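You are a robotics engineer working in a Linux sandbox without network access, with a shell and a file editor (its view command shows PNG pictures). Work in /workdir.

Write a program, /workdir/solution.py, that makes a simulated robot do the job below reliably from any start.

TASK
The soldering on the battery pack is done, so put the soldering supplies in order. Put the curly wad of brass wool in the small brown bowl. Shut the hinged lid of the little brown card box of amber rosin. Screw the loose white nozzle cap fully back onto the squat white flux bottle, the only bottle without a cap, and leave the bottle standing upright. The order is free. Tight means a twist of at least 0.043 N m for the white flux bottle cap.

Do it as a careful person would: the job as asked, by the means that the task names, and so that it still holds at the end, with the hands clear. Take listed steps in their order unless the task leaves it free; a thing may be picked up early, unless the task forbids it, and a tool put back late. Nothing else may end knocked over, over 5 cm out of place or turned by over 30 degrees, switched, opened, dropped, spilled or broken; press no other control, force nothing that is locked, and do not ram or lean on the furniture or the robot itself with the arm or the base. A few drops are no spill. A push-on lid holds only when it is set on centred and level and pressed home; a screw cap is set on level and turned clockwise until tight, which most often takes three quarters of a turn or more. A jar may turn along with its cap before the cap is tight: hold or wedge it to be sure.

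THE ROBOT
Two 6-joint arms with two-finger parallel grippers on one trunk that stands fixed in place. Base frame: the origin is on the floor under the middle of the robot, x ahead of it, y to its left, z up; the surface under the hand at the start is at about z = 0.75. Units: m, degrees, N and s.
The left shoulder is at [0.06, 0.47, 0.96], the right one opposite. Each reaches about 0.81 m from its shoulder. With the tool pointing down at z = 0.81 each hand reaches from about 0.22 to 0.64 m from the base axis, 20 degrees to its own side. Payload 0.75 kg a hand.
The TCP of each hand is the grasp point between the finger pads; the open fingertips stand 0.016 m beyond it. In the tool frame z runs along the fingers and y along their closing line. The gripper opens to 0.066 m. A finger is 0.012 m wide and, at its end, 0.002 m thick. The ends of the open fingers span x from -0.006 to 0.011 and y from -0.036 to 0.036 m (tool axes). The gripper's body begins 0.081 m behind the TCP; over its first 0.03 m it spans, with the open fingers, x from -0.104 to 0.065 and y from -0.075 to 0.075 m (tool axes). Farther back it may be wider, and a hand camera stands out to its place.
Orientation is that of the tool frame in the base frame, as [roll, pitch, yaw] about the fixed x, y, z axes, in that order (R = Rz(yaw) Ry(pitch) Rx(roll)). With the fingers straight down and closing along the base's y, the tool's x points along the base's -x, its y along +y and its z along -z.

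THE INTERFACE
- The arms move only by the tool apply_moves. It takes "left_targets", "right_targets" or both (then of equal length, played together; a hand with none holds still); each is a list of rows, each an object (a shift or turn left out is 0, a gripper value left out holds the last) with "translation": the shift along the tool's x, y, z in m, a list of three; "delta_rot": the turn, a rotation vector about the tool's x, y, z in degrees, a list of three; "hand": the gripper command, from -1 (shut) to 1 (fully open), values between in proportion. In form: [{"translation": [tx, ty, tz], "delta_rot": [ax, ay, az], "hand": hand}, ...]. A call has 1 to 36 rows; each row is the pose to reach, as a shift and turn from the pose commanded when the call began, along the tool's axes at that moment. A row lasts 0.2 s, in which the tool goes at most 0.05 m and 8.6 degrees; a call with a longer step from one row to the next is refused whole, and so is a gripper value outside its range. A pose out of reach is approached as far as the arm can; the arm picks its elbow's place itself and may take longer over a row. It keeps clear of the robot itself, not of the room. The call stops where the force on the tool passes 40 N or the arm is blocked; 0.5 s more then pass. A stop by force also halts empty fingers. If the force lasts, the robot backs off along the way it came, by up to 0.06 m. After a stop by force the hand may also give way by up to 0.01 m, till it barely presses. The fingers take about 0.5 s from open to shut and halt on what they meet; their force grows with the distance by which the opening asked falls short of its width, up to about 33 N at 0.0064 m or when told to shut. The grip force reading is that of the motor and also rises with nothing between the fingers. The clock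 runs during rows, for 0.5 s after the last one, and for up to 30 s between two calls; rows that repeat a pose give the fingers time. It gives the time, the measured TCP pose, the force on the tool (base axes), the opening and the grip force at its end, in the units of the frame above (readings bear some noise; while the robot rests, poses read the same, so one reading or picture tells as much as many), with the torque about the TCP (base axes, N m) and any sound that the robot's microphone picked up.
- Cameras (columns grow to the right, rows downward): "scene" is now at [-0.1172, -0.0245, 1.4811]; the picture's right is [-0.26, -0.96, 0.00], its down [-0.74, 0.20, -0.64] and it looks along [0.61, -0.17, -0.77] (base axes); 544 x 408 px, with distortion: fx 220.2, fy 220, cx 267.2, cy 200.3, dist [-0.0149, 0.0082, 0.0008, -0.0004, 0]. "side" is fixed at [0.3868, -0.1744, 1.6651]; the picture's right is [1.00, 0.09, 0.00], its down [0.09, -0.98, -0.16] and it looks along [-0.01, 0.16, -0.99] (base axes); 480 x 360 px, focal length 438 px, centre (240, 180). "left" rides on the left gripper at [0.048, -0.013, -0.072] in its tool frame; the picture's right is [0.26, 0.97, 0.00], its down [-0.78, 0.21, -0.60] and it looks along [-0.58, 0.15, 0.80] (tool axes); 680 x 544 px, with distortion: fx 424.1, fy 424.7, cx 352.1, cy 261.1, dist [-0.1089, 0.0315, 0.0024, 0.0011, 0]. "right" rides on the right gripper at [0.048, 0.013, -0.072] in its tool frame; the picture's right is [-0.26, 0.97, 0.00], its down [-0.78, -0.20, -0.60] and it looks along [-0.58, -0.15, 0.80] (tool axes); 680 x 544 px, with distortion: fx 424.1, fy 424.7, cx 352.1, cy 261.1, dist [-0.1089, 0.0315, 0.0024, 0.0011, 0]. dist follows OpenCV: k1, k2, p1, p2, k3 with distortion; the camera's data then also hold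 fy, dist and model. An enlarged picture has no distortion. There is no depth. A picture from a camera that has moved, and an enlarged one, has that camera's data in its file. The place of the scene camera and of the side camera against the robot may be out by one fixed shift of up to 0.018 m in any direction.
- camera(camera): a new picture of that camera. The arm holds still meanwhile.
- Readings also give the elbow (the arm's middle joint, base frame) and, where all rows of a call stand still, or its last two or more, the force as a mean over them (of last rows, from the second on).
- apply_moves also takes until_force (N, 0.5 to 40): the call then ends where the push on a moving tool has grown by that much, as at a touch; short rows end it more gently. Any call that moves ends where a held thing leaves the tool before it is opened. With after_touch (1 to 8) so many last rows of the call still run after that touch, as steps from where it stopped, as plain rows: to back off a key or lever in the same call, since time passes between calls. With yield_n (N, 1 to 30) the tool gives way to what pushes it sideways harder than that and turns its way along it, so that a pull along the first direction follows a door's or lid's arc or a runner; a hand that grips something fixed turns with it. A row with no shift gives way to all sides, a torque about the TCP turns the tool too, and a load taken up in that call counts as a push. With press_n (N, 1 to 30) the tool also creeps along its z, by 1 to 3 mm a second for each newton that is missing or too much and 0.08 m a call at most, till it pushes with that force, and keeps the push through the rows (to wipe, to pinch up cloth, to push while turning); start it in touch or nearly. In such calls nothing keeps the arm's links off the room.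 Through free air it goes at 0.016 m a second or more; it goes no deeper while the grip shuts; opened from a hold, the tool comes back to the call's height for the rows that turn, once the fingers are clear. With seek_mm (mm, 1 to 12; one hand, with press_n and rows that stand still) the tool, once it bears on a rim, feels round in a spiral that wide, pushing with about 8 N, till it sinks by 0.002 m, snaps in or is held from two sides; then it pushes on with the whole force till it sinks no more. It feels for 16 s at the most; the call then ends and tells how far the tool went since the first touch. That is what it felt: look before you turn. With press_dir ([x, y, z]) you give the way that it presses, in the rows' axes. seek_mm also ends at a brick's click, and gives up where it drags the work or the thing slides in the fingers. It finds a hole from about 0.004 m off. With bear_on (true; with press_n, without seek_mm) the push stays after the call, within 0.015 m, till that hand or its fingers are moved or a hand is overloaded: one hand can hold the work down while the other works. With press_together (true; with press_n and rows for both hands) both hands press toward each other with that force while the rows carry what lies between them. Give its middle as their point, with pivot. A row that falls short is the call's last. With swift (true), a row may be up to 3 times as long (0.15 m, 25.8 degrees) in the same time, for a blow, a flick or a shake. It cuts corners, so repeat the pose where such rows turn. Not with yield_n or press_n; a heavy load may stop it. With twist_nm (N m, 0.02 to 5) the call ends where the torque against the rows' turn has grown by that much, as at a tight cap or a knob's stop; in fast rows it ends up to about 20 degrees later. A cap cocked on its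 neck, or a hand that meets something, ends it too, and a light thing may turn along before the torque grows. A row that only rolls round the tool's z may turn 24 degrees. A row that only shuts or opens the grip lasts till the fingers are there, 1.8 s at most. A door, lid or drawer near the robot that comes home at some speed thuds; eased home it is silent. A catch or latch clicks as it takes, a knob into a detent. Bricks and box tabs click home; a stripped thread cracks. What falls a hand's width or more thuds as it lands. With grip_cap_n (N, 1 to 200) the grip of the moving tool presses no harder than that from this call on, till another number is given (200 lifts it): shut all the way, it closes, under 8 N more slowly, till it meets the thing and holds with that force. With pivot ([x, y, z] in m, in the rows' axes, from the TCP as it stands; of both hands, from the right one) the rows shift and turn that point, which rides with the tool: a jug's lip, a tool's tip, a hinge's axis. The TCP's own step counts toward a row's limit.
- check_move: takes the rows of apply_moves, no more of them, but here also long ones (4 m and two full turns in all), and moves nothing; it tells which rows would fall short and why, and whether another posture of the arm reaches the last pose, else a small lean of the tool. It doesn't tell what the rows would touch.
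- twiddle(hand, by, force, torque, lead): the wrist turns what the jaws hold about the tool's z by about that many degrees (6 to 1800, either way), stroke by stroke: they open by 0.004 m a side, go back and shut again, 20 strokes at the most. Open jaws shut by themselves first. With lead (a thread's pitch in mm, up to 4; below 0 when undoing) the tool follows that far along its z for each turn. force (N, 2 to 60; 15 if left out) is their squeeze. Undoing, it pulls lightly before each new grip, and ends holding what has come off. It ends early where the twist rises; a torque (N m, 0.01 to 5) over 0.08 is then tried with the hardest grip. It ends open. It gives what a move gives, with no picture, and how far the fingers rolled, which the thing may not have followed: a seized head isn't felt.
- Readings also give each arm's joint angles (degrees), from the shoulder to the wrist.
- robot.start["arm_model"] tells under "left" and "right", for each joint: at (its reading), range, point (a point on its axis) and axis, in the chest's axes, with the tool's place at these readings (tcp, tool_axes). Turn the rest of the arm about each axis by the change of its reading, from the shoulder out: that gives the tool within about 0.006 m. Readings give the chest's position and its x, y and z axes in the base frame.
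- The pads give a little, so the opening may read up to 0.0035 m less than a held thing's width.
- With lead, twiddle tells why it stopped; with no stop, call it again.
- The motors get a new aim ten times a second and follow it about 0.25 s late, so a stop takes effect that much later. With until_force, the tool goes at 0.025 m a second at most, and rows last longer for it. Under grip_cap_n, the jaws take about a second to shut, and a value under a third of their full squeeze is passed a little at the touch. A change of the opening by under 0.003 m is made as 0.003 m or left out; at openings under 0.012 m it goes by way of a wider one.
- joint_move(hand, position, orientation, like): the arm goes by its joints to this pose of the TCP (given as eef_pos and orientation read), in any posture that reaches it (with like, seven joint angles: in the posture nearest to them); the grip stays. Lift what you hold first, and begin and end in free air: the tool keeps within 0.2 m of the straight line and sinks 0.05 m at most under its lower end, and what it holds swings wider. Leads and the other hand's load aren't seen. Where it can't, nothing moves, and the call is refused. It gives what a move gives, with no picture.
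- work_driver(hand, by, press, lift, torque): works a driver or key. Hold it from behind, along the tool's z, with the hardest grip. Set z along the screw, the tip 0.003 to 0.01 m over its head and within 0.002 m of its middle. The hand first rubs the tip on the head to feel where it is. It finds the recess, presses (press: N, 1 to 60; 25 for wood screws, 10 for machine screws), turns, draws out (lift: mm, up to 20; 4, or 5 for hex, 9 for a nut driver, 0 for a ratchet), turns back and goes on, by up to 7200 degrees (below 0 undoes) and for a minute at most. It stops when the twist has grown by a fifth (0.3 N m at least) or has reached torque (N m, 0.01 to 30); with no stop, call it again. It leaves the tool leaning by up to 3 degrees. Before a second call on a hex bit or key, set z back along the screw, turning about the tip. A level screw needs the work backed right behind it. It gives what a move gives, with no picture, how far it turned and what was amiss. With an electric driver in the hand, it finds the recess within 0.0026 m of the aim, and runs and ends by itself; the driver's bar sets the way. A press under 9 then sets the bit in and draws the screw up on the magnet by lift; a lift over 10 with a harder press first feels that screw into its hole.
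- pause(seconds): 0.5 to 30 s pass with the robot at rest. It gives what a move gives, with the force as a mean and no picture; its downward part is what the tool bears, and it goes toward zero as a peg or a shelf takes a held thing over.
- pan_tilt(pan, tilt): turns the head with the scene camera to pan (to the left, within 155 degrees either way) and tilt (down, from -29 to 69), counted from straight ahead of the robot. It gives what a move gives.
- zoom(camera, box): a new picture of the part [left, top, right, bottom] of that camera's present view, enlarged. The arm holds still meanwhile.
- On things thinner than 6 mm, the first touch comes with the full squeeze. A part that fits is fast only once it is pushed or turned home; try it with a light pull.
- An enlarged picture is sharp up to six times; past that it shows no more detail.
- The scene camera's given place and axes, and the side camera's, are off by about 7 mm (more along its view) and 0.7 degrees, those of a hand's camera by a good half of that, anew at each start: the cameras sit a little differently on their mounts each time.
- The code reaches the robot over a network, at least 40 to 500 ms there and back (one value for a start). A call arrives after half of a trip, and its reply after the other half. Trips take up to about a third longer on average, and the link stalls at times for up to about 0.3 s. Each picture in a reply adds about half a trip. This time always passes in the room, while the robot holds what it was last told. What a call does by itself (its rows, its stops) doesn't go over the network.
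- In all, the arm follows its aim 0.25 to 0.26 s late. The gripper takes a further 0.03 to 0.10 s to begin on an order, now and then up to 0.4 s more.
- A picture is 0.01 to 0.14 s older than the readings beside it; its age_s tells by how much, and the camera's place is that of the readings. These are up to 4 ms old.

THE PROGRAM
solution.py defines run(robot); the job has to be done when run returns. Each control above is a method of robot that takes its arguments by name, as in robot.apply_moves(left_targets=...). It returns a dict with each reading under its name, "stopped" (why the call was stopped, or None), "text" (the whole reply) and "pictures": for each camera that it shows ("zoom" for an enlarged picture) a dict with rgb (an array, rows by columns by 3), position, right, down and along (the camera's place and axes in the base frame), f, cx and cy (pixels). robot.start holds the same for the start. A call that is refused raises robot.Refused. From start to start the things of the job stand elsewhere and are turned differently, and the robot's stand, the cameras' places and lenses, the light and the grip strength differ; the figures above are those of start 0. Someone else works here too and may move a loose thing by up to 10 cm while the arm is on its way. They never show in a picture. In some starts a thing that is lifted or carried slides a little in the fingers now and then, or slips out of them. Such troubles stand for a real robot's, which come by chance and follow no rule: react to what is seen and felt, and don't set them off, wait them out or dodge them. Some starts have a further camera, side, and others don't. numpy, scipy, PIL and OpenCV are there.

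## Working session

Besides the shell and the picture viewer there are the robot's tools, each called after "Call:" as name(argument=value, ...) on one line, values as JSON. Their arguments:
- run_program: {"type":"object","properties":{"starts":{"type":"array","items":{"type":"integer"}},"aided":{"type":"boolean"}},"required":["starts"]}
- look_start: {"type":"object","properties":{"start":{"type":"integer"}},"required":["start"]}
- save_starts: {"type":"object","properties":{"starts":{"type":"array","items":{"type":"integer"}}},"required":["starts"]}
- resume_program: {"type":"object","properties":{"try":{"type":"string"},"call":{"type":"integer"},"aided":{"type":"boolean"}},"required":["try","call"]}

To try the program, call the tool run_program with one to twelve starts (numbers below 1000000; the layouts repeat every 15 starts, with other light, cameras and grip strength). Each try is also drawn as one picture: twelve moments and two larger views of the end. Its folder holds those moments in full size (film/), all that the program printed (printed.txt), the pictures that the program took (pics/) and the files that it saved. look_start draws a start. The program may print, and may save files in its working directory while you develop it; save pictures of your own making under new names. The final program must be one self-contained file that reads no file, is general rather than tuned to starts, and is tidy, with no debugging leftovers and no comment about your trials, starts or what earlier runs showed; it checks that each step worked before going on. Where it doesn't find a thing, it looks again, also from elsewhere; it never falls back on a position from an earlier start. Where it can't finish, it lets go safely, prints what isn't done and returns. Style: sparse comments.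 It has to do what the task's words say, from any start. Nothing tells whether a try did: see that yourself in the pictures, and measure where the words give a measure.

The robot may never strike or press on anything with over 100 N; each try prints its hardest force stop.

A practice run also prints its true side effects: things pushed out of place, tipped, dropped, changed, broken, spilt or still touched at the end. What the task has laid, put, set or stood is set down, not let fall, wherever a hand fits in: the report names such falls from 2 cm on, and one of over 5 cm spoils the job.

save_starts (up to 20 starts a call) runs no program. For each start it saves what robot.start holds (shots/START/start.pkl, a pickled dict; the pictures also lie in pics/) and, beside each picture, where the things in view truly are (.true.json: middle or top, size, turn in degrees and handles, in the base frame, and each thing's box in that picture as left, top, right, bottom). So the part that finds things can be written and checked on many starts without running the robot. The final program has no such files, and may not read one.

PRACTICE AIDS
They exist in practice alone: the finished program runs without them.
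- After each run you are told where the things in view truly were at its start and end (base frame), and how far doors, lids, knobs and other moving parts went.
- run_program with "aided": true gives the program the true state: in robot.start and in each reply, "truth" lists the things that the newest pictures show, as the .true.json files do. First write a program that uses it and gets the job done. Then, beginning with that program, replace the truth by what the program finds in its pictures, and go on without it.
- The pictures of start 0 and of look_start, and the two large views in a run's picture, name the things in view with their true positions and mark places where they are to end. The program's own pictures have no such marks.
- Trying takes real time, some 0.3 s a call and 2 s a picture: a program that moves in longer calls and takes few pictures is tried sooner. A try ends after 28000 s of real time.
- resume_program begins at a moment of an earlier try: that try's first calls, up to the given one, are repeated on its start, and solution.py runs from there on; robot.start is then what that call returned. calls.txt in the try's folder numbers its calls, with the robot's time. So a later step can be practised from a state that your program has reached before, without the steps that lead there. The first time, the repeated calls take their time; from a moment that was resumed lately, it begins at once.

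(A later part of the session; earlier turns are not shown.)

```bash
cd /workdir && wc -l src/*.py && ls runs | tail -30
```

```text
  246 src/a_core.py
  259 src/b_arm.py
  153 src/c_find.py
  645 src/d_job.py
 1303 total
019_start6
019_start8
020_start10
020_start11
020_start12
020_start13
020_start14
020_start6
020_start9
021_start103
021_start106
021_start111
021_start118
022_start120
022_start122
022_start123
022_start124
022_start125
022_start127
022_start128
022_start129
022_start130
022_start131
022_start132
022_start134
023_start120
024_start134
025_start120
025_start122
025_start134
```

```bash
cd /workdir && cat src/d_job.py
```

```text
PAD = np.array([1.0, 0, 12.5]) * MM  # where a thing is gripped, in the tool frame
NEAR = 0.555  # how far from the shoulder the tool can point straight down
STROKE = 160  # degrees of wrist roll to either side
ABOVE = (NECK + 0.012) * Z
# What the hand keeps off, as upright cylinders (radius, height).
BULK = {"bottle": [(0.025, 0.055), (0.009, 0.07)], "cap": [(0.011, 0.014), (0.004, 0.036)],
        "capped bottle": [(0.025, 0.055), (0.011, 0.098)],
        "lying bottle": [(0.07, 0.05)], "lying cap": [(0.036, 0.021)],
        "bowl": [(0.046, 0.027)], "wool": [(0.035, 0.017)], "box": [(0.033, 0.042)]}
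# The height of the grip, the thing's width there and the opening before it.
GRIP = {"bottle": (0.034, 0.049, JAW), "cap": (0.007, 0.021, 0.04), "capped bottle": (HOME + 0.008, 0.021, 0.04),
        "lying bottle": (0.028, 0.049, JAW), "lying cap": (0.007, 0.021, 0.034), "wool": (0.007, 0.024, 0.044)}
PROFILE = {"bottle": BOTTLE, "cap": CAP, "capped bottle": capped(HOME), "lying bottle": BOTTLE, "lying cap": CAP}
BENCH = [np.array([x, y, TABLE]) for x in (0.5, 0.65, 0.35) for y in (-0.1, 0.05, -0.25)]


def short_of(value, bad, good):
    return max(0.0, (good - value) / (good - bad)) ** 2 + 20 * (value < bad)


class Job:
    def __init__(self, robot):
        self.robot = robot
        self.arm = Arm(robot, "right")
        self.at, self.axis = {}, {}
        self.curls = self.box = None
        self.held = self.hold = None
        self.lags = []

    def prepare(self):
        left, aside = Arm(self.robot, "left"), np.array([0.27, 0.27, 1.1])
        left.jump(left.posture(aside, left.facing(aside)))
        for waist in (8, 20, -4, 32):
            self.arm.jump(np.radians([waist, 40, 45, 0, 25, 0]))
            self.arm.find_mount()
            if self.arm.mount:
                break
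        else:
            raise Trouble("the hand camera does not show the fingers")
        self.survey()
        for slant in (0, 60) if "bottle" in self.at else ():
            self.sight("bottle", self.watch(self.at["bottle"] + 0.03 * Z, 0.2, slant), 0.06)

    # Moving

    def gap(self, P, skip=()):
        gaps = [np.hypot(np.maximum(norm((P - p)[..., :2]) - r, 0), np.maximum(P[..., 2] - p[2] - h, 0)).min()
                for name, p in self.at.items() if name not in (self.held, *skip) for r, h in BULK[name]]
        return min(gaps, default=1.0)

    def load(self):
        """Points around the held thing, in the tool frame."""
        if not self.held:
            return np.zeros((0, 3))
        ring = np.array([heading(a) for a in np.arange(24) * np.pi / 12]) * BULK[self.held][0][0]
        return self.hold.p + np.vstack([ring, ring / 2]) @ self.hold.R.T

    def strain(self, poses, width, skip=()):
        """How badly a chain of tool poses suits the arm and the things that stand about."""
        arm = self.arm
        if max(norm(p - 0.2 * R[:, 2] - arm.shoulder) for p, R in poses) > 0.6:
            return np.inf
        try:
            q = arm.posture(*poses[0])
            path = np.array([q, *arm.line(poses[1:], 0.02, q)])
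        except Trouble:
            return np.inf
        poses = [arm.pose(q) for q in path]
        fingers, body, load = (np.vstack([P @ R.T + p for p, R in poses]) for P in (*hand_points(width), self.load()))
        return (3 * short_of(path[:, 2].min() / DEG, 42, 58) + short_of(path[:, 4].min() / DEG, 12, 28)
                + short_of(np.minimum(path - arm.limits[:, 0], arm.limits[:, 1] - path).min() / DEG, 5, 15)
                + short_of(self.gap(np.vstack([fingers, body, load]), skip), 0.003, 0.02)
                + short_of(body[:, 2].min() - TABLE, 0.015, 0.05))

    def best(self, options, width, skip=()):
        """The poses of the easiest of some (cost, poses) options."""
        least, choice = 20.0, None
        for cost, poses in sorted(options, key=lambda o: o[0]):
            if cost < least:
                cost += self.strain(poses, width, skip)
                if cost < least:
                    least, choice = cost, poses
        if choice is None:
            raise Trouble("there is no free way")
        dbg('best', least, self.arm.posture(*choice[0]) / DEG)
        return choice

    def follow(self, path, **options):
        stop = self.arm.track(path, **options)
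        if stop:
            raise Trouble("the arm stopped: " + stop)

    def go(self, *poses, step=0.015, **options):
        self.follow(self.arm.line(poses, step), **options)

    def raised(self, p, R):
        rise = max(0.0, TABLE + 0.12 - (np.vstack(hand_points(JAW)) @ R.T + p)[:, 2].min())
        return p + rise * (Z - 0.2 * self.arm.outward(p)), R

    def travel(self, p, R, width=None):
        """Go to a pose over the top of everything."""
        arm = self.arm
        self.go(self.raised(*arm.pose()), step=0.02)
        if arm.adrift:
            a, A = arm.pose()
            arm.jump(arm.posture(*self.raised(a + 0.04 * Z - 0.02 * arm.outward(a), A)))
        q = arm.posture(*self.raised(p, R))
        across = np.linspace(arm.q, q, int(abs((q - arm.q) * (2, 2, 1.5, 1, 1, 1)).max() / (7 * DEG)) + 2)[1:]
        self.follow([*across, *arm.line([(p, R)], 0.02, q)], width=width)

    def withdraw(self, distance):
        a, A = self.arm.pose()
        self.go((a + distance * unit(Z - 2 * A[:, 2]), A), step=0.01)

    # Looking

    def viewing(self, c, R, distance):
        """The tool pose from which the camera sees c between the fingertips."""
        eye = self.arm.mount[0]
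        return c - R @ (eye + unit(PAD - eye) * distance), R

    def watch(self, c, distance, slant=25):
        """Take a picture of c, from about slant degrees off the vertical."""
        arm, options = self.arm, []
        for tilt, (swing, roll), back in product(range(0, 60, 9), ((0, 0), (25, 165)), (0, 0.05, 0.1)):
            R = arm.facing(c, tilt, swing, roll)
            cost = abs(angle(R @ (arm.mount[0] - PAD), Z) / DEG - slant) / 40 + back * 5 + roll / 600
            options.append((cost, [self.viewing(c, R, distance + back)]))
        self.travel(*self.best(options, JAW)[0], JAW)
        return arm.look()

    def sight_body(self, name, view, centre, radius):
        arm, profile = self.arm, PROFILE[name]
        fit = find_standing(view, profile, centre, radius, 2 if arm.taught else 6)
        if not fit:
            return None
        arm.learn(fit_body(view, profile, fit.p, fit.R, [0.03] * 3 + [0.2, 0.2, 0.01], 5))
        seen = (fit.p - view.p) @ view.R
        arm.place(view)
        dbg('body', fit.score, fit.shown, fit.p[2] / MM)
        return level(fit_body(view, profile, level(view.p + view.R @ seen, TABLE), np.eye(3),
                              [0.02, 0.02, MM, 0.01, 0.01, 0.01], 8).p, TABLE)

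    def over_bowl(self, p):
        return "bowl" in self.at and bool(norm(level(p - self.at["bowl"])) < 0.045)

    def sight_wool(self, view, centre, radius):
        for floor in (TABLE, TABLE + 0.011):
            curls = find_wool(view, centre, radius, floor + 0.008)
            if curls is None:
                return None
            p = level(cv2.minEnclosingCircle(curls[:, :2].astype(np.float32))[0], floor)
            self.curls = curls - p
            if not self.over_bowl(p):
                break
        return p

    def sight(self, name, view, radius=0.03, centre=None):
        """Note where the picture shows a thing, if it does."""
        centre, p = self.at[name] if centre is None else centre, None
        if name == "bowl":
            p = find_bowl(view, centre, radius)
        elif name == "wool":
            p = self.sight_wool(view, centre, radius)
        elif name == "box":
            box = find_open_box(view, centre, radius)
            if box:
                p, self.box = box.p, box
        elif name.startswith("lying"):
            fit = find_lying(view, PROFILE[name], centre, radius)
            if fit:
                dbg('lying', fit.score, fit.axis)
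                p, self.axis[name] = fit.p, fit.axis
        else:
            p = self.sight_body(name, view, centre, radius)
        dbg('sight', name, radius, p is not None and p / MM, p is not None and (p - centre)[:2] / MM, T(name))
        if p is not None:
            self.at[name] = p
        return p is not None

    def search(self, *names):
        """Look for things where they were last seen, then all over the bench; forget those not found."""
        last = [(self.at[name], [name]) for name in names if name in self.at]
        missing = list(names)
        for slant, (c, wanted) in [*product((25, 0), last), *product((25, 0), product(BENCH, [names]))]:
            if set(wanted) & set(missing):
                view = self.watch(c, 0.33, slant)
                missing = [name for name in missing if not self.sight(name, view, 0.22, c)]
        for name in missing:
            self.at.pop(name, None)

    def need(self, *names):
        for name in names:
            if name not in self.at:
                raise Trouble(f"the {name} is nowhere to be seen")

    def survey(self, *names):
        """Find these things anew, and with them the tall ones that could be in the way."""
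        self.search(*(["capped bottle"] if "capped bottle" in self.at else ["cap", "bottle"]), *names)
        self.need(*names)

    def shifted(self, name, view):
        """How far a thing is from where it was; without bound if the arm had to go and look for it."""
        was = self.at[name]
        if self.sight(name, view) or self.sight(name, view, 0.13):
            return norm(self.at[name] - was)
        if self.held:
            raise Trouble(f"the {name} is not where it was")
        self.search(name)
        self.need(name)
        return np.inf

    # Picking and placing

    def clasp(self, name, force, slack):
        arm, (_, size, width) = self.arm, GRIP[name]
        arm.grip(0, force)
        st(arm, 'clasp')
        if abs(arm.width - size) > slack:
            arm.grip(width)
            return False
        a, A = arm.pose()
        self.held, self.hold = name, Fit((self.at[name] - a) @ A, A.T @ align(Z, self.axis.get(name, Z)))
        return True

    def take(self, name, stances):
        """Grip the bottle or the cap in the easiest of some (cost, tilt, swing, roll) stances."""
        arm, (height, _, width) = self.arm, GRIP[name]
        back = PROFILE[name][-1, 1] - height + 0.02

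        def grasp(R, behind=0.0, above=0.0):
            return self.at[name] + height * self.axis.get(name, Z) - R @ (PAD + behind * Z) + above * Z, R

        self.need(name)
        for _ in range(6):
            options = []
            for cost, *stance in stances:
                R = arm.facing(self.at[name], *stance)
                options.append((cost, [grasp(R, back), grasp(R), grasp(R, above=0.02)]))
            p, R = self.best(options, width, [name])[0]
            self.travel(p, R, width)
            if self.shifted(name, arm.look()) > 0.015:
                continue
            self.go(grasp(R, 0.7 * back), grasp(R, above=0.004), step=0.008)
            if self.shifted(name, arm.look()) > 0.005:
                continue
            arm.settle(*grasp(R), 2 * MM if width == JAW else MM)
            dbg('settled', (arm.pose()[0] - grasp(R)[0]) / MM)
            if self.shifted(name, arm.look()) > 0.003:
                continue
            if self.clasp(name, 14, 0.004):
                self.hold.p[1] = 0
                return
        raise Trouble(f"the {name} could not be gripped")

    def check_hold(self):
        """See how the bottle or the cap sits in the fingers now, and tell how clearly."""
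        view, (a, A) = self.arm.look(), self.arm.pose()
        fits = [fit_body(view, PROFILE[self.held], a + A @ self.hold.p - slid * MM * Z, A @ self.hold.R,
                         np.r_[0.2 * MM, 0.05 * MM, 0.2 * MM, 0.003, 0.008, 0.001] * reach, reach, A, either)
                for slid, (reach, either) in product((0, 3, 7, 12), ((5, 5), (12, 12), (25, 3)))]
        fit = max(fits, key=lambda f: f.score)
        dbg('hold', (fit.p - a) @ A / MM, fit.axis @ A / DEG, fit.score, T(self.held))
        if fit.score > 0.6:
            self.hold = Fit((fit.p - a) @ A, A.T @ fit.R)
        return fit.score

    def holding_at(self, p, R):
        """The tool pose near R that has the held thing upright with its foot at p."""
        R = align(R @ self.hold.axis, Z) @ R
        return p - R @ self.hold.p, R

    def swung(self, goal, spin):
        """The turn about the vertical with which the hand reaches over to goal."""
        return turn_of(align(self.arm.outward(self.arm.pose()[0]), self.arm.outward(goal))) + spin * DEG * Z

    def carry_high(self, goal):
        A = self.arm.pose()[1]
        options = [(abs(spin) / 200, [self.holding_at(goal, turn(self.swung(goal, spin)) @ A)])
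                   for spin in range(-90, 91, 15)]
        self.travel(*self.best(options, self.arm.width)[0])

    def carry_low(self, goal):
        """Take the held thing to goal, around what stands in the way if that can be done."""
        a, A = self.arm.pose()
        p = a + A @ self.hold.p
        aside = unit(np.cross(Z, goal - p))
        options = []
        for lift, detour, spin in product((0.015, 0.05, 0.085), (0, -0.04, 0.04, -0.08, 0.08), range(-90, 91, 15)):
            start, end = level(p, TABLE + lift), level(goal, TABLE + lift)
            way = start, (start + end) / 2 + detour * aside, end
            poses = [self.holding_at(c, turn(k / 2 * self.swung(goal, spin)) @ A) for k, c in enumerate(way)]
            options.append((20 * lift + 4 * abs(detour) + abs(spin) / 200, poses))
        poses = self.best(options, self.arm.width)
        self.go(poses[0], step=0.008)
        self.go(*poses[1:], self.holding_at(goal, poses[-1][1]))

    def release(self, width):
        a, A = self.arm.pose()
        self.at[self.held] = level(a + A @ self.hold.p, TABLE)
        self.held = None
        self.arm.grip(width)

    def put(self, goal):
        arm, name = self.arm, self.held
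        if name in PROFILE:
            self.check_hold()
        R = arm.pose()[1]
        self.go(self.holding_at(goal + 0.008 * Z, R), self.holding_at(goal - 0.002 * Z, R), step=0.004)
        st(arm, 'down')
        self.release(GRIP[name][2])
        self.withdraw(BULK[name][-1][1])

    def spot_for(self, name, origin):
        """A clear, dark place on the bench over which the tool can point straight down."""
        arm = self.arm
        c = level(arm.shoulder, TABLE) + (NEAR - 0.04) * arm.outward(origin)
        view = self.watch(c, 0.33)
        P, room = free_room(view, c, 0.16)
        others = self.at.keys() - {name, "lying " + name}
        for other in others:
            room = np.minimum(room, norm(P - self.at[other]) - BULK[other][0][0])
        cost = (norm(P - origin) + 3 * abs(norm((P - arm.shoulder)[..., :2]) - NEAR + 0.04)
                + 20 * np.maximum(BULK[name][0][0] + 0.02 - room, 0)
                + sample(blur(view.white, 20), view.project(P)) / 600)
< truncated lines 328-332 >
...oom[best] < BULK[name][0][0]:
            raise Trouble(f"there is no room for the {name}")
        return P[best]

    def take_lying(self, name):
        """Grip a lying thing across its axis, with the hand leaning toward its top as far as may be."""
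        axis, stances = self.axis[name], []
        for tilt, swing in product(range(0, 46, 5), range(-90, 91, 10)):
            R = self.arm.facing(self.at[name], tilt, swing)
            x, y, z = axis @ R
            sideways = abs(unit(np.cross(axis, R[:, 2]))[2])
            if sideways < 0.3:
                stances += [(3 + 4 * z + 4 * sideways, tilt, swing, np.arctan2(y, x) / DEG + flip) for flip in (0, 180)]
        self.take(name, stances)

    def stand_up(self, name):
        """Set a fallen thing on its foot, or else lay it so that the next grip can."""
        arm, lying = self.arm, "lying " + name
        for _ in range(3):
            self.search(lying)
            self.need(lying)
            goal = self.spot_for(name, self.at[lying])
            self.take_lying(lying)
            self.held, self.at[name] = name, self.at.pop(lying)
            leans = [arm.facing(goal, *stance) for stance in product(range(15, 56, 4), range(-60, 61, 15), (0, 180))]
            spins = [turn(spin * DEG * Z) @ arm.pose()[1] for spin in range(0, 360, 15)]
            options = []
            for R in leans + spins:
                axis = R @ self.hold.axis
                p = goal + PROFILE[name][1, 0] * norm(axis[:2]) * Z - R @ self.hold.p
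                if angle(axis, Z) < 32 * DEG:
                    options.append((4 * angle(axis, Z), [(p + 0.02 * Z, R), (p, R)]))
                elif abs(axis[2]) < 0.05:
                    options.append((8 + 3 * axis @ arm.outward(goal), [(p + 0.02 * Z, R), (p, R)]))
            above, down = self.best(options, arm.width)
            self.travel(*above)
            self.go(down, step=0.004)
            dbg('stand', down[1] @ self.hold.axis, arm.look() and T(name))
            self.release(GRIP[name][2])
            self.withdraw(BULK[name][-1][1])
            if self.sight(name, self.watch(goal, 0.22), 0.05):
                return
            self.at[lying] = self.at.pop(name)
        raise Trouble(f"the {name} cannot be stood up")

    def far(self, name):
        return norm(level(self.at[name] - self.arm.shoulder)) > NEAR

    def bring_near(self, name):
        if name not in self.at:
            self.stand_up(name)
        if self.far(name):
            goal = self.spot_for(name, self.at[name])
            self.take(name, [(tilt / 80 + abs(swing) / 300 + roll / 600, tilt, swing, roll)
                             for tilt, swing, roll in product(range(0, 61, 6), range(-60, 61, 15), (0, 180))])
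            self.carry_low(goal + 0.012 * Z)
            self.put(goal)
            if self.shifted(name, self.arm.look()) > 0.02:
                raise Trouble(f"the {name} does not stand where it was put")

    # The wool

    def pinch_of(self, R):
        """Where across the wool jaws of this heading close best, and how badly."""
        across = unit(level(R[:, 1]))
        along = np.cross(Z, across)
        s, t = self.curls @ along, self.curls @ across
        strip = t[abs(s - s.mean()) < 0.006]
        return 100 * np.ptp(strip), s.mean() * along + (strip.min() + strip.max()) / 2 * across

    def take_wool(self):
        arm, width = self.arm, GRIP["wool"][2]
        tips = np.array([(x, y, TIP) for x in (-0.002, 0.008) for y in (-width / 2, width / 2)])

        def grasp(R):
            cost, middle = self.pinch_of(R)
            g = level(self.at["wool"] + middle - R @ (0.003, 0, 0.012), self.at["wool"][2] + MM - (tips @ R[2]).min())
            return cost + 5 * abs(R[2, 1]), g

        for _ in range(6):
            options = []
            for tilt, swing, roll in product(range(0, 50, 6), range(-75, 76, 15), (0, 25, -25, 50, -50, 155, -155, 180)):
                R = arm.facing(self.at["wool"], tilt, swing, roll)
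                cost, g = grasp(R)
                options.append((cost + tilt / 60, [self.viewing(self.at["wool"], R, 0.19), (g - 0.04 * R[:, 2], R), (g, R)]))
            above, R = self.best(options, width, ["wool"] + ["bowl"] * self.over_bowl(self.at["wool"]))[0]
            self.travel(above, R, JAW)
            if self.shifted("wool", arm.look()) > 0.015:
                continue
            g = grasp(R)[1]
            self.go((g - 0.04 * R[:, 2], R), (g + 0.004 * Z, R), step=0.008, width=width)
            arm.settle(g, R, MM, 2)
            dbg('settled', (arm.pose()[0] - g) / MM, arm.look() and T('wool'))
            if self.clasp("wool", 14, 0.0085):
                return
        raise Trouble("the wool could not be gripped")

    def wool_in_bowl(self):
        for slant in (0, 25):
            view = self.watch(self.at["bowl"], 0.24, slant)
            if self.sight("bowl", view, 0.12) and self.sight("wool", view, 0.04, self.at["bowl"]):
                off = norm((self.curls + self.at["wool"] - self.at["bowl"])[:, :2])
                dbg('in bowl', (self.at["wool"] - self.at["bowl"]) / MM, off.max() / MM, T('wool'))
                return (off < 0.046).mean() > 0.95
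        return False

    def stow_wool(self):
        arm = self.arm
        self.survey("bowl", "wool")
        if self.over_bowl(self.at["wool"]) and self.wool_in_bowl():
            return
        self.take_wool()
        for _ in range(5):
            self.carry_high(self.at["bowl"] + 0.045 * Z)
            R = arm.pose()[1]
            if self.shifted("bowl", arm.look()) < 0.015:
                self.go(self.holding_at(self.at["bowl"] + 0.033 * Z, R), step=0.006)
                if self.shifted("bowl", arm.look()) < 0.005:
                    break
        else:
            raise Trouble("the bowl does not stay put")
        arm.settle(*self.holding_at(self.at["bowl"] + 0.03 * Z, R), 2 * MM, 3)
        self.go(self.holding_at(self.at["bowl"] + 0.01 * Z, R), step=0.004)
        st(arm, 'wool down'); dbg(arm.look() and T('wool'), T('bowl'))
        self.release(arm.width + 0.016)
        self.withdraw(0.05)
        if not self.wool_in_bowl():
            raise Trouble("it does not lie in the bowl")

    # The rosin box

    def sweep_lid(self):
        """Draw one fingertip along the lid's arc from behind, and press the lid down."""
        arm, width = self.arm, 0.024
        arc = [(0.033, 0, 0.06), (0.033, 0, 0.033), lid_point(90 * DEG, 0.02)]
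        arc += [lid_point(a * DEG, 0.02, 0.002) for a in (70, 50, 30, 15, 0)]

        def sweep(R):
            tip = R @ (0.003, np.sign(R[:, 1] @ self.box.R[:, 0]) * width / 2, TIP)
            return [(self.box.p + self.box.R @ a - tip, R) for a in arc]

        options = []
        for tilt, swing, roll in product(range(5, 61, 5), range(-60, 61, 15), range(-170, 181, 10)):
            R = arm.facing(self.box.p, tilt, swing, roll)
            askew = np.arccos(min(1, abs(R[:, 1] @ self.box.R[:, 0]))) / DEG
            if askew < 45:
                options.append((tilt / 80 + (askew / 20) ** 2 + 0.5 * (R[2, 0] < 0), sweep(R)))
        above, R = self.best(options, width, ["box", "wool"])[0]
        self.travel(above + self.box.R @ (-0.025, 0, 0.025), R, JAW)
        view = arm.look()
        if angle(view.p - self.box.p, Z) < 25 * DEG:
            self.sight("box", view)
        poses = sweep(R)
        self.go(poses[0], step=0.008, width=width)
        self.go(*poses[1:], step=0.004)
        arm.play([arm.q + arm.bearing(3)] * 3)
        st(arm, 'lid'); dbg('LID', (arm.pose()[0] - poses[-1][0]) / MM, R[2, 0])
        p = arm.pose()[0]
        self.go((p + 0.03 * Z, R), step=0.008)
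        return p[2] - poses[-1][0][2] < 0.006

    def shut_box(self):
        self.survey(*([] if self.box else ["box"]))
        pressed = False
        for _ in range(5):
            view = self.watch(self.box.p, 0.22, 0)
            if not self.sight("box", view, 0.1, self.box.p):
                if not label_shown(view, self.box):
                    self.survey("box")
                    continue
                if pressed:
                    dbg('SHUT', T('lid'), T('box'))
                    return
            pressed = self.sweep_lid()
        raise Trouble("the lid does not stay shut")

    # The cap

    def look_past_cap(self):
        view = self.arm.look()
        a, A = self.arm.pose()
        view.hide(outline(CAP + (MM, 0), a + A @ self.hold.p, A @ self.hold.R, view.p, MM)[0])
        return view

    def gauge_cap(self, R):
        """Measure the cap's hold beside the bottle's neck, against a ground that shows it well."""
        scores = []
        for aside in ((-0.022, 0, 0), (0.02, 0.055, 0), (0.02, -0.055, 0)):
            self.go(self.holding_at(self.at["bottle"] + ABOVE + R @ aside, R), step=0.01)
            scores.append(self.check_hold())
            if scores[-1] > 0.85:
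                break
        if max(scores) < 0.6 or angle(self.hold.axis, -Z) > 3.5 * DEG or abs(self.hold.p[0] - PAD[0]) > 0.003:
            raise Trouble("the cap sits askew in the fingers")

    def seat_cap(self):
        """Set the cap on the neck, so that it sinks down to the thread."""
        arm = self.arm
        self.take("cap", [(abs(roll + 90) / 600, 0, 0, roll) for roll in range(-150, 151, 15)])
        arm.grip(0)
        R = arm.facing(self.at["bottle"], roll=-STROKE)
        self.travel(*self.holding_at(self.at["bottle"] + ABOVE - 0.022 * R[:, 0], R))
        for k in range(10):
            self.gauge_cap(R)
            for over, slack in ((ABOVE, 0.02), ((NECK + 0.005) * Z, 0.005)):
                self.go(self.holding_at(self.at["bottle"] + over, R), step=0.004)
                if self.shifted("bottle", self.look_past_cap()) > slack:
                    raise Trouble("the bottle has moved")
            mouth = self.at["bottle"] + (NECK + 0.0025) * Z + (k > 2) * MM * heading(2.4 * k - 3)
            arm.settle(*self.holding_at(mouth, R), 0.5 * MM, 12)
            dbg('hover', (arm.pose()[0] - self.holding_at(self.at["bottle"] + NECK * Z, R)[0]) / MM, arm.look() and T('cap'), T('bottle'))
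            # The last stretch is made with the shoulder alone, so that friction holds the other joints still.
            rise = np.eye(6)[1] / arm.forward(arm.q)[2][2, 1]
            self.follow([arm.q - depth * rise for depth in (0.004, 0.008, 0.012)])
            a, A = arm.pose()
            dbg('seat', (a + A @ self.hold.p - self.at['bottle']) / MM, arm.look() and T('cap'), T('bottle')); st(arm, 'st')
            if (a + A @ self.hold.p)[2] < TABLE + (NECK + SEATED) / 2:
                self.at["capped bottle"] = self.at.pop("bottle")
                del self.at["cap"]
                self.held, self.lags = "capped bottle", []
                return
            self.go(self.holding_at(self.at["bottle"] + ABOVE, R), step=0.004)
        raise Trouble("the cap does not go onto the neck")

    def screw_cap(self):
        """Turn the cap clockwise for one stroke, wedging the bottle on the bench; tell whether it is tight."""
        arm, base = self.arm, self.arm.q
        while arm.q[5] < (STROKE - 10) * DEG:
            aim = base + arm.bearing(np.clip(len(self.lags) - 7, 8, 21))
            aim[5] = arm.q[5] + 20 * DEG
            stop = arm.play([aim])
            ss(arm)
            if stop:
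                raise Trouble("the arm stopped: " + stop)
            # The wrist trails its aim in proportion to the twist; the first, free turns show its own friction.
            self.lags.append(aim[5] - arm.q[5])
            twist = (np.median(self.lags[-5:]) - np.mean(self.lags[:8])) * arm.STIFFNESS[5]
            if len(self.lags) > 10 and twist > 1.8 * TIGHT:
                dbg('lags', np.array(self.lags) / DEG)
                return True
        return False

    def cap_height(self):
        """How high on the bottle the cap's rim is; without bound if the neck is bare."""
        name = "bottle" if "bottle" in self.at else "capped bottle"
        view = self.watch(self.at[name] + 0.05 * Z, 0.2, 55)
        if self.shifted(name, view) > 0.02:
            raise Trouble("the bottle has moved")
        p = self.at.pop(name)
        shapes = {np.inf: BOTTLE, **{rim: capped(rim) for rim in np.arange(HOME - MM, NECK - MM / 2, MM)}}
        rim = max(shapes, key=lambda rim: fit_body(view, shapes[rim], p, np.eye(3), [0.003] * 3 + [0.01] * 3).support)
        dbg('END', rim / MM, T('cap'), T('bottle'))
        self.at["bottle" if rim > NECK else "capped bottle"] = p
        return rim

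    def cap_bottle(self):
        self.survey()
        if "capped bottle" in self.at and self.far("capped bottle"):
            self.at["bottle"] = self.at.pop("capped bottle")
        if "capped bottle" not in self.at:
            self.bring_near("bottle")
        if "cap" in self.at or self.cap_height() > NECK:
            self.bring_near("cap")
            self.seat_cap()
        for _ in range(3):
            if not self.held:
                self.take("capped bottle", [(0, 0, 0, -STROKE)])
            save(self)
            tight = self.screw_cap()
            self.release(GRIP["cap"][2])
            self.withdraw(0.045)
            if tight and self.cap_height() < (HOME + SEATED) / 2:
                return
        raise Trouble("the cap does not come tight")

    def let_go(self):
        """Put back what is still in the hand, open it and lift it clear."""
        arm = self.arm
        with suppress(Trouble, self.robot.Refused):
            arm.play([arm.aim] * 3)
            st(arm, 'letgo')
            if self.held in ("bottle", "cap", "wool") and arm.width > 0.004:
                home = self.at[self.held]
                (self.carry_high if self.held == "wool" else self.carry_low)(home + 0.012 * Z)
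                self.put(home)
        self.held = None
        with suppress(Trouble, self.robot.Refused):
            arm.grip(min(JAW, arm.width + 0.02))
            self.go(self.raised(*arm.pose()))

    def park(self):
        rest = level(self.arm.shoulder, TABLE + 0.25) + 0.4 * self.arm.outward(BENCH[0])
        self.travel(rest, self.arm.facing(rest))


def run(robot):
    job = Job(robot)
    todo = {job.prepare: "the arm is not ready", job.stow_wool: "the wool is not in the bowl",
            job.shut_box: "the rosin box is not shut", job.cap_bottle: "the flux bottle is not capped"}
    reasons = {}
    for _, step, _ in product(range(2), list(todo), range(3)):
        if step in todo and (step == job.prepare or job.arm.mount):
            dbg('STEP', step.__name__); save(job)
            try:
                step()
                del todo[step]
            except (Trouble, robot.Refused) as trouble:
                dbg('TROUBLE', trouble)
                reasons[step] = trouble
                job.let_go()
    with suppress(Trouble, robot.Refused):
        job.park()
    for step, what in todo.items():
        print(f"Not done: {what} ({reasons.get(step, 'not tried')}).")
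```

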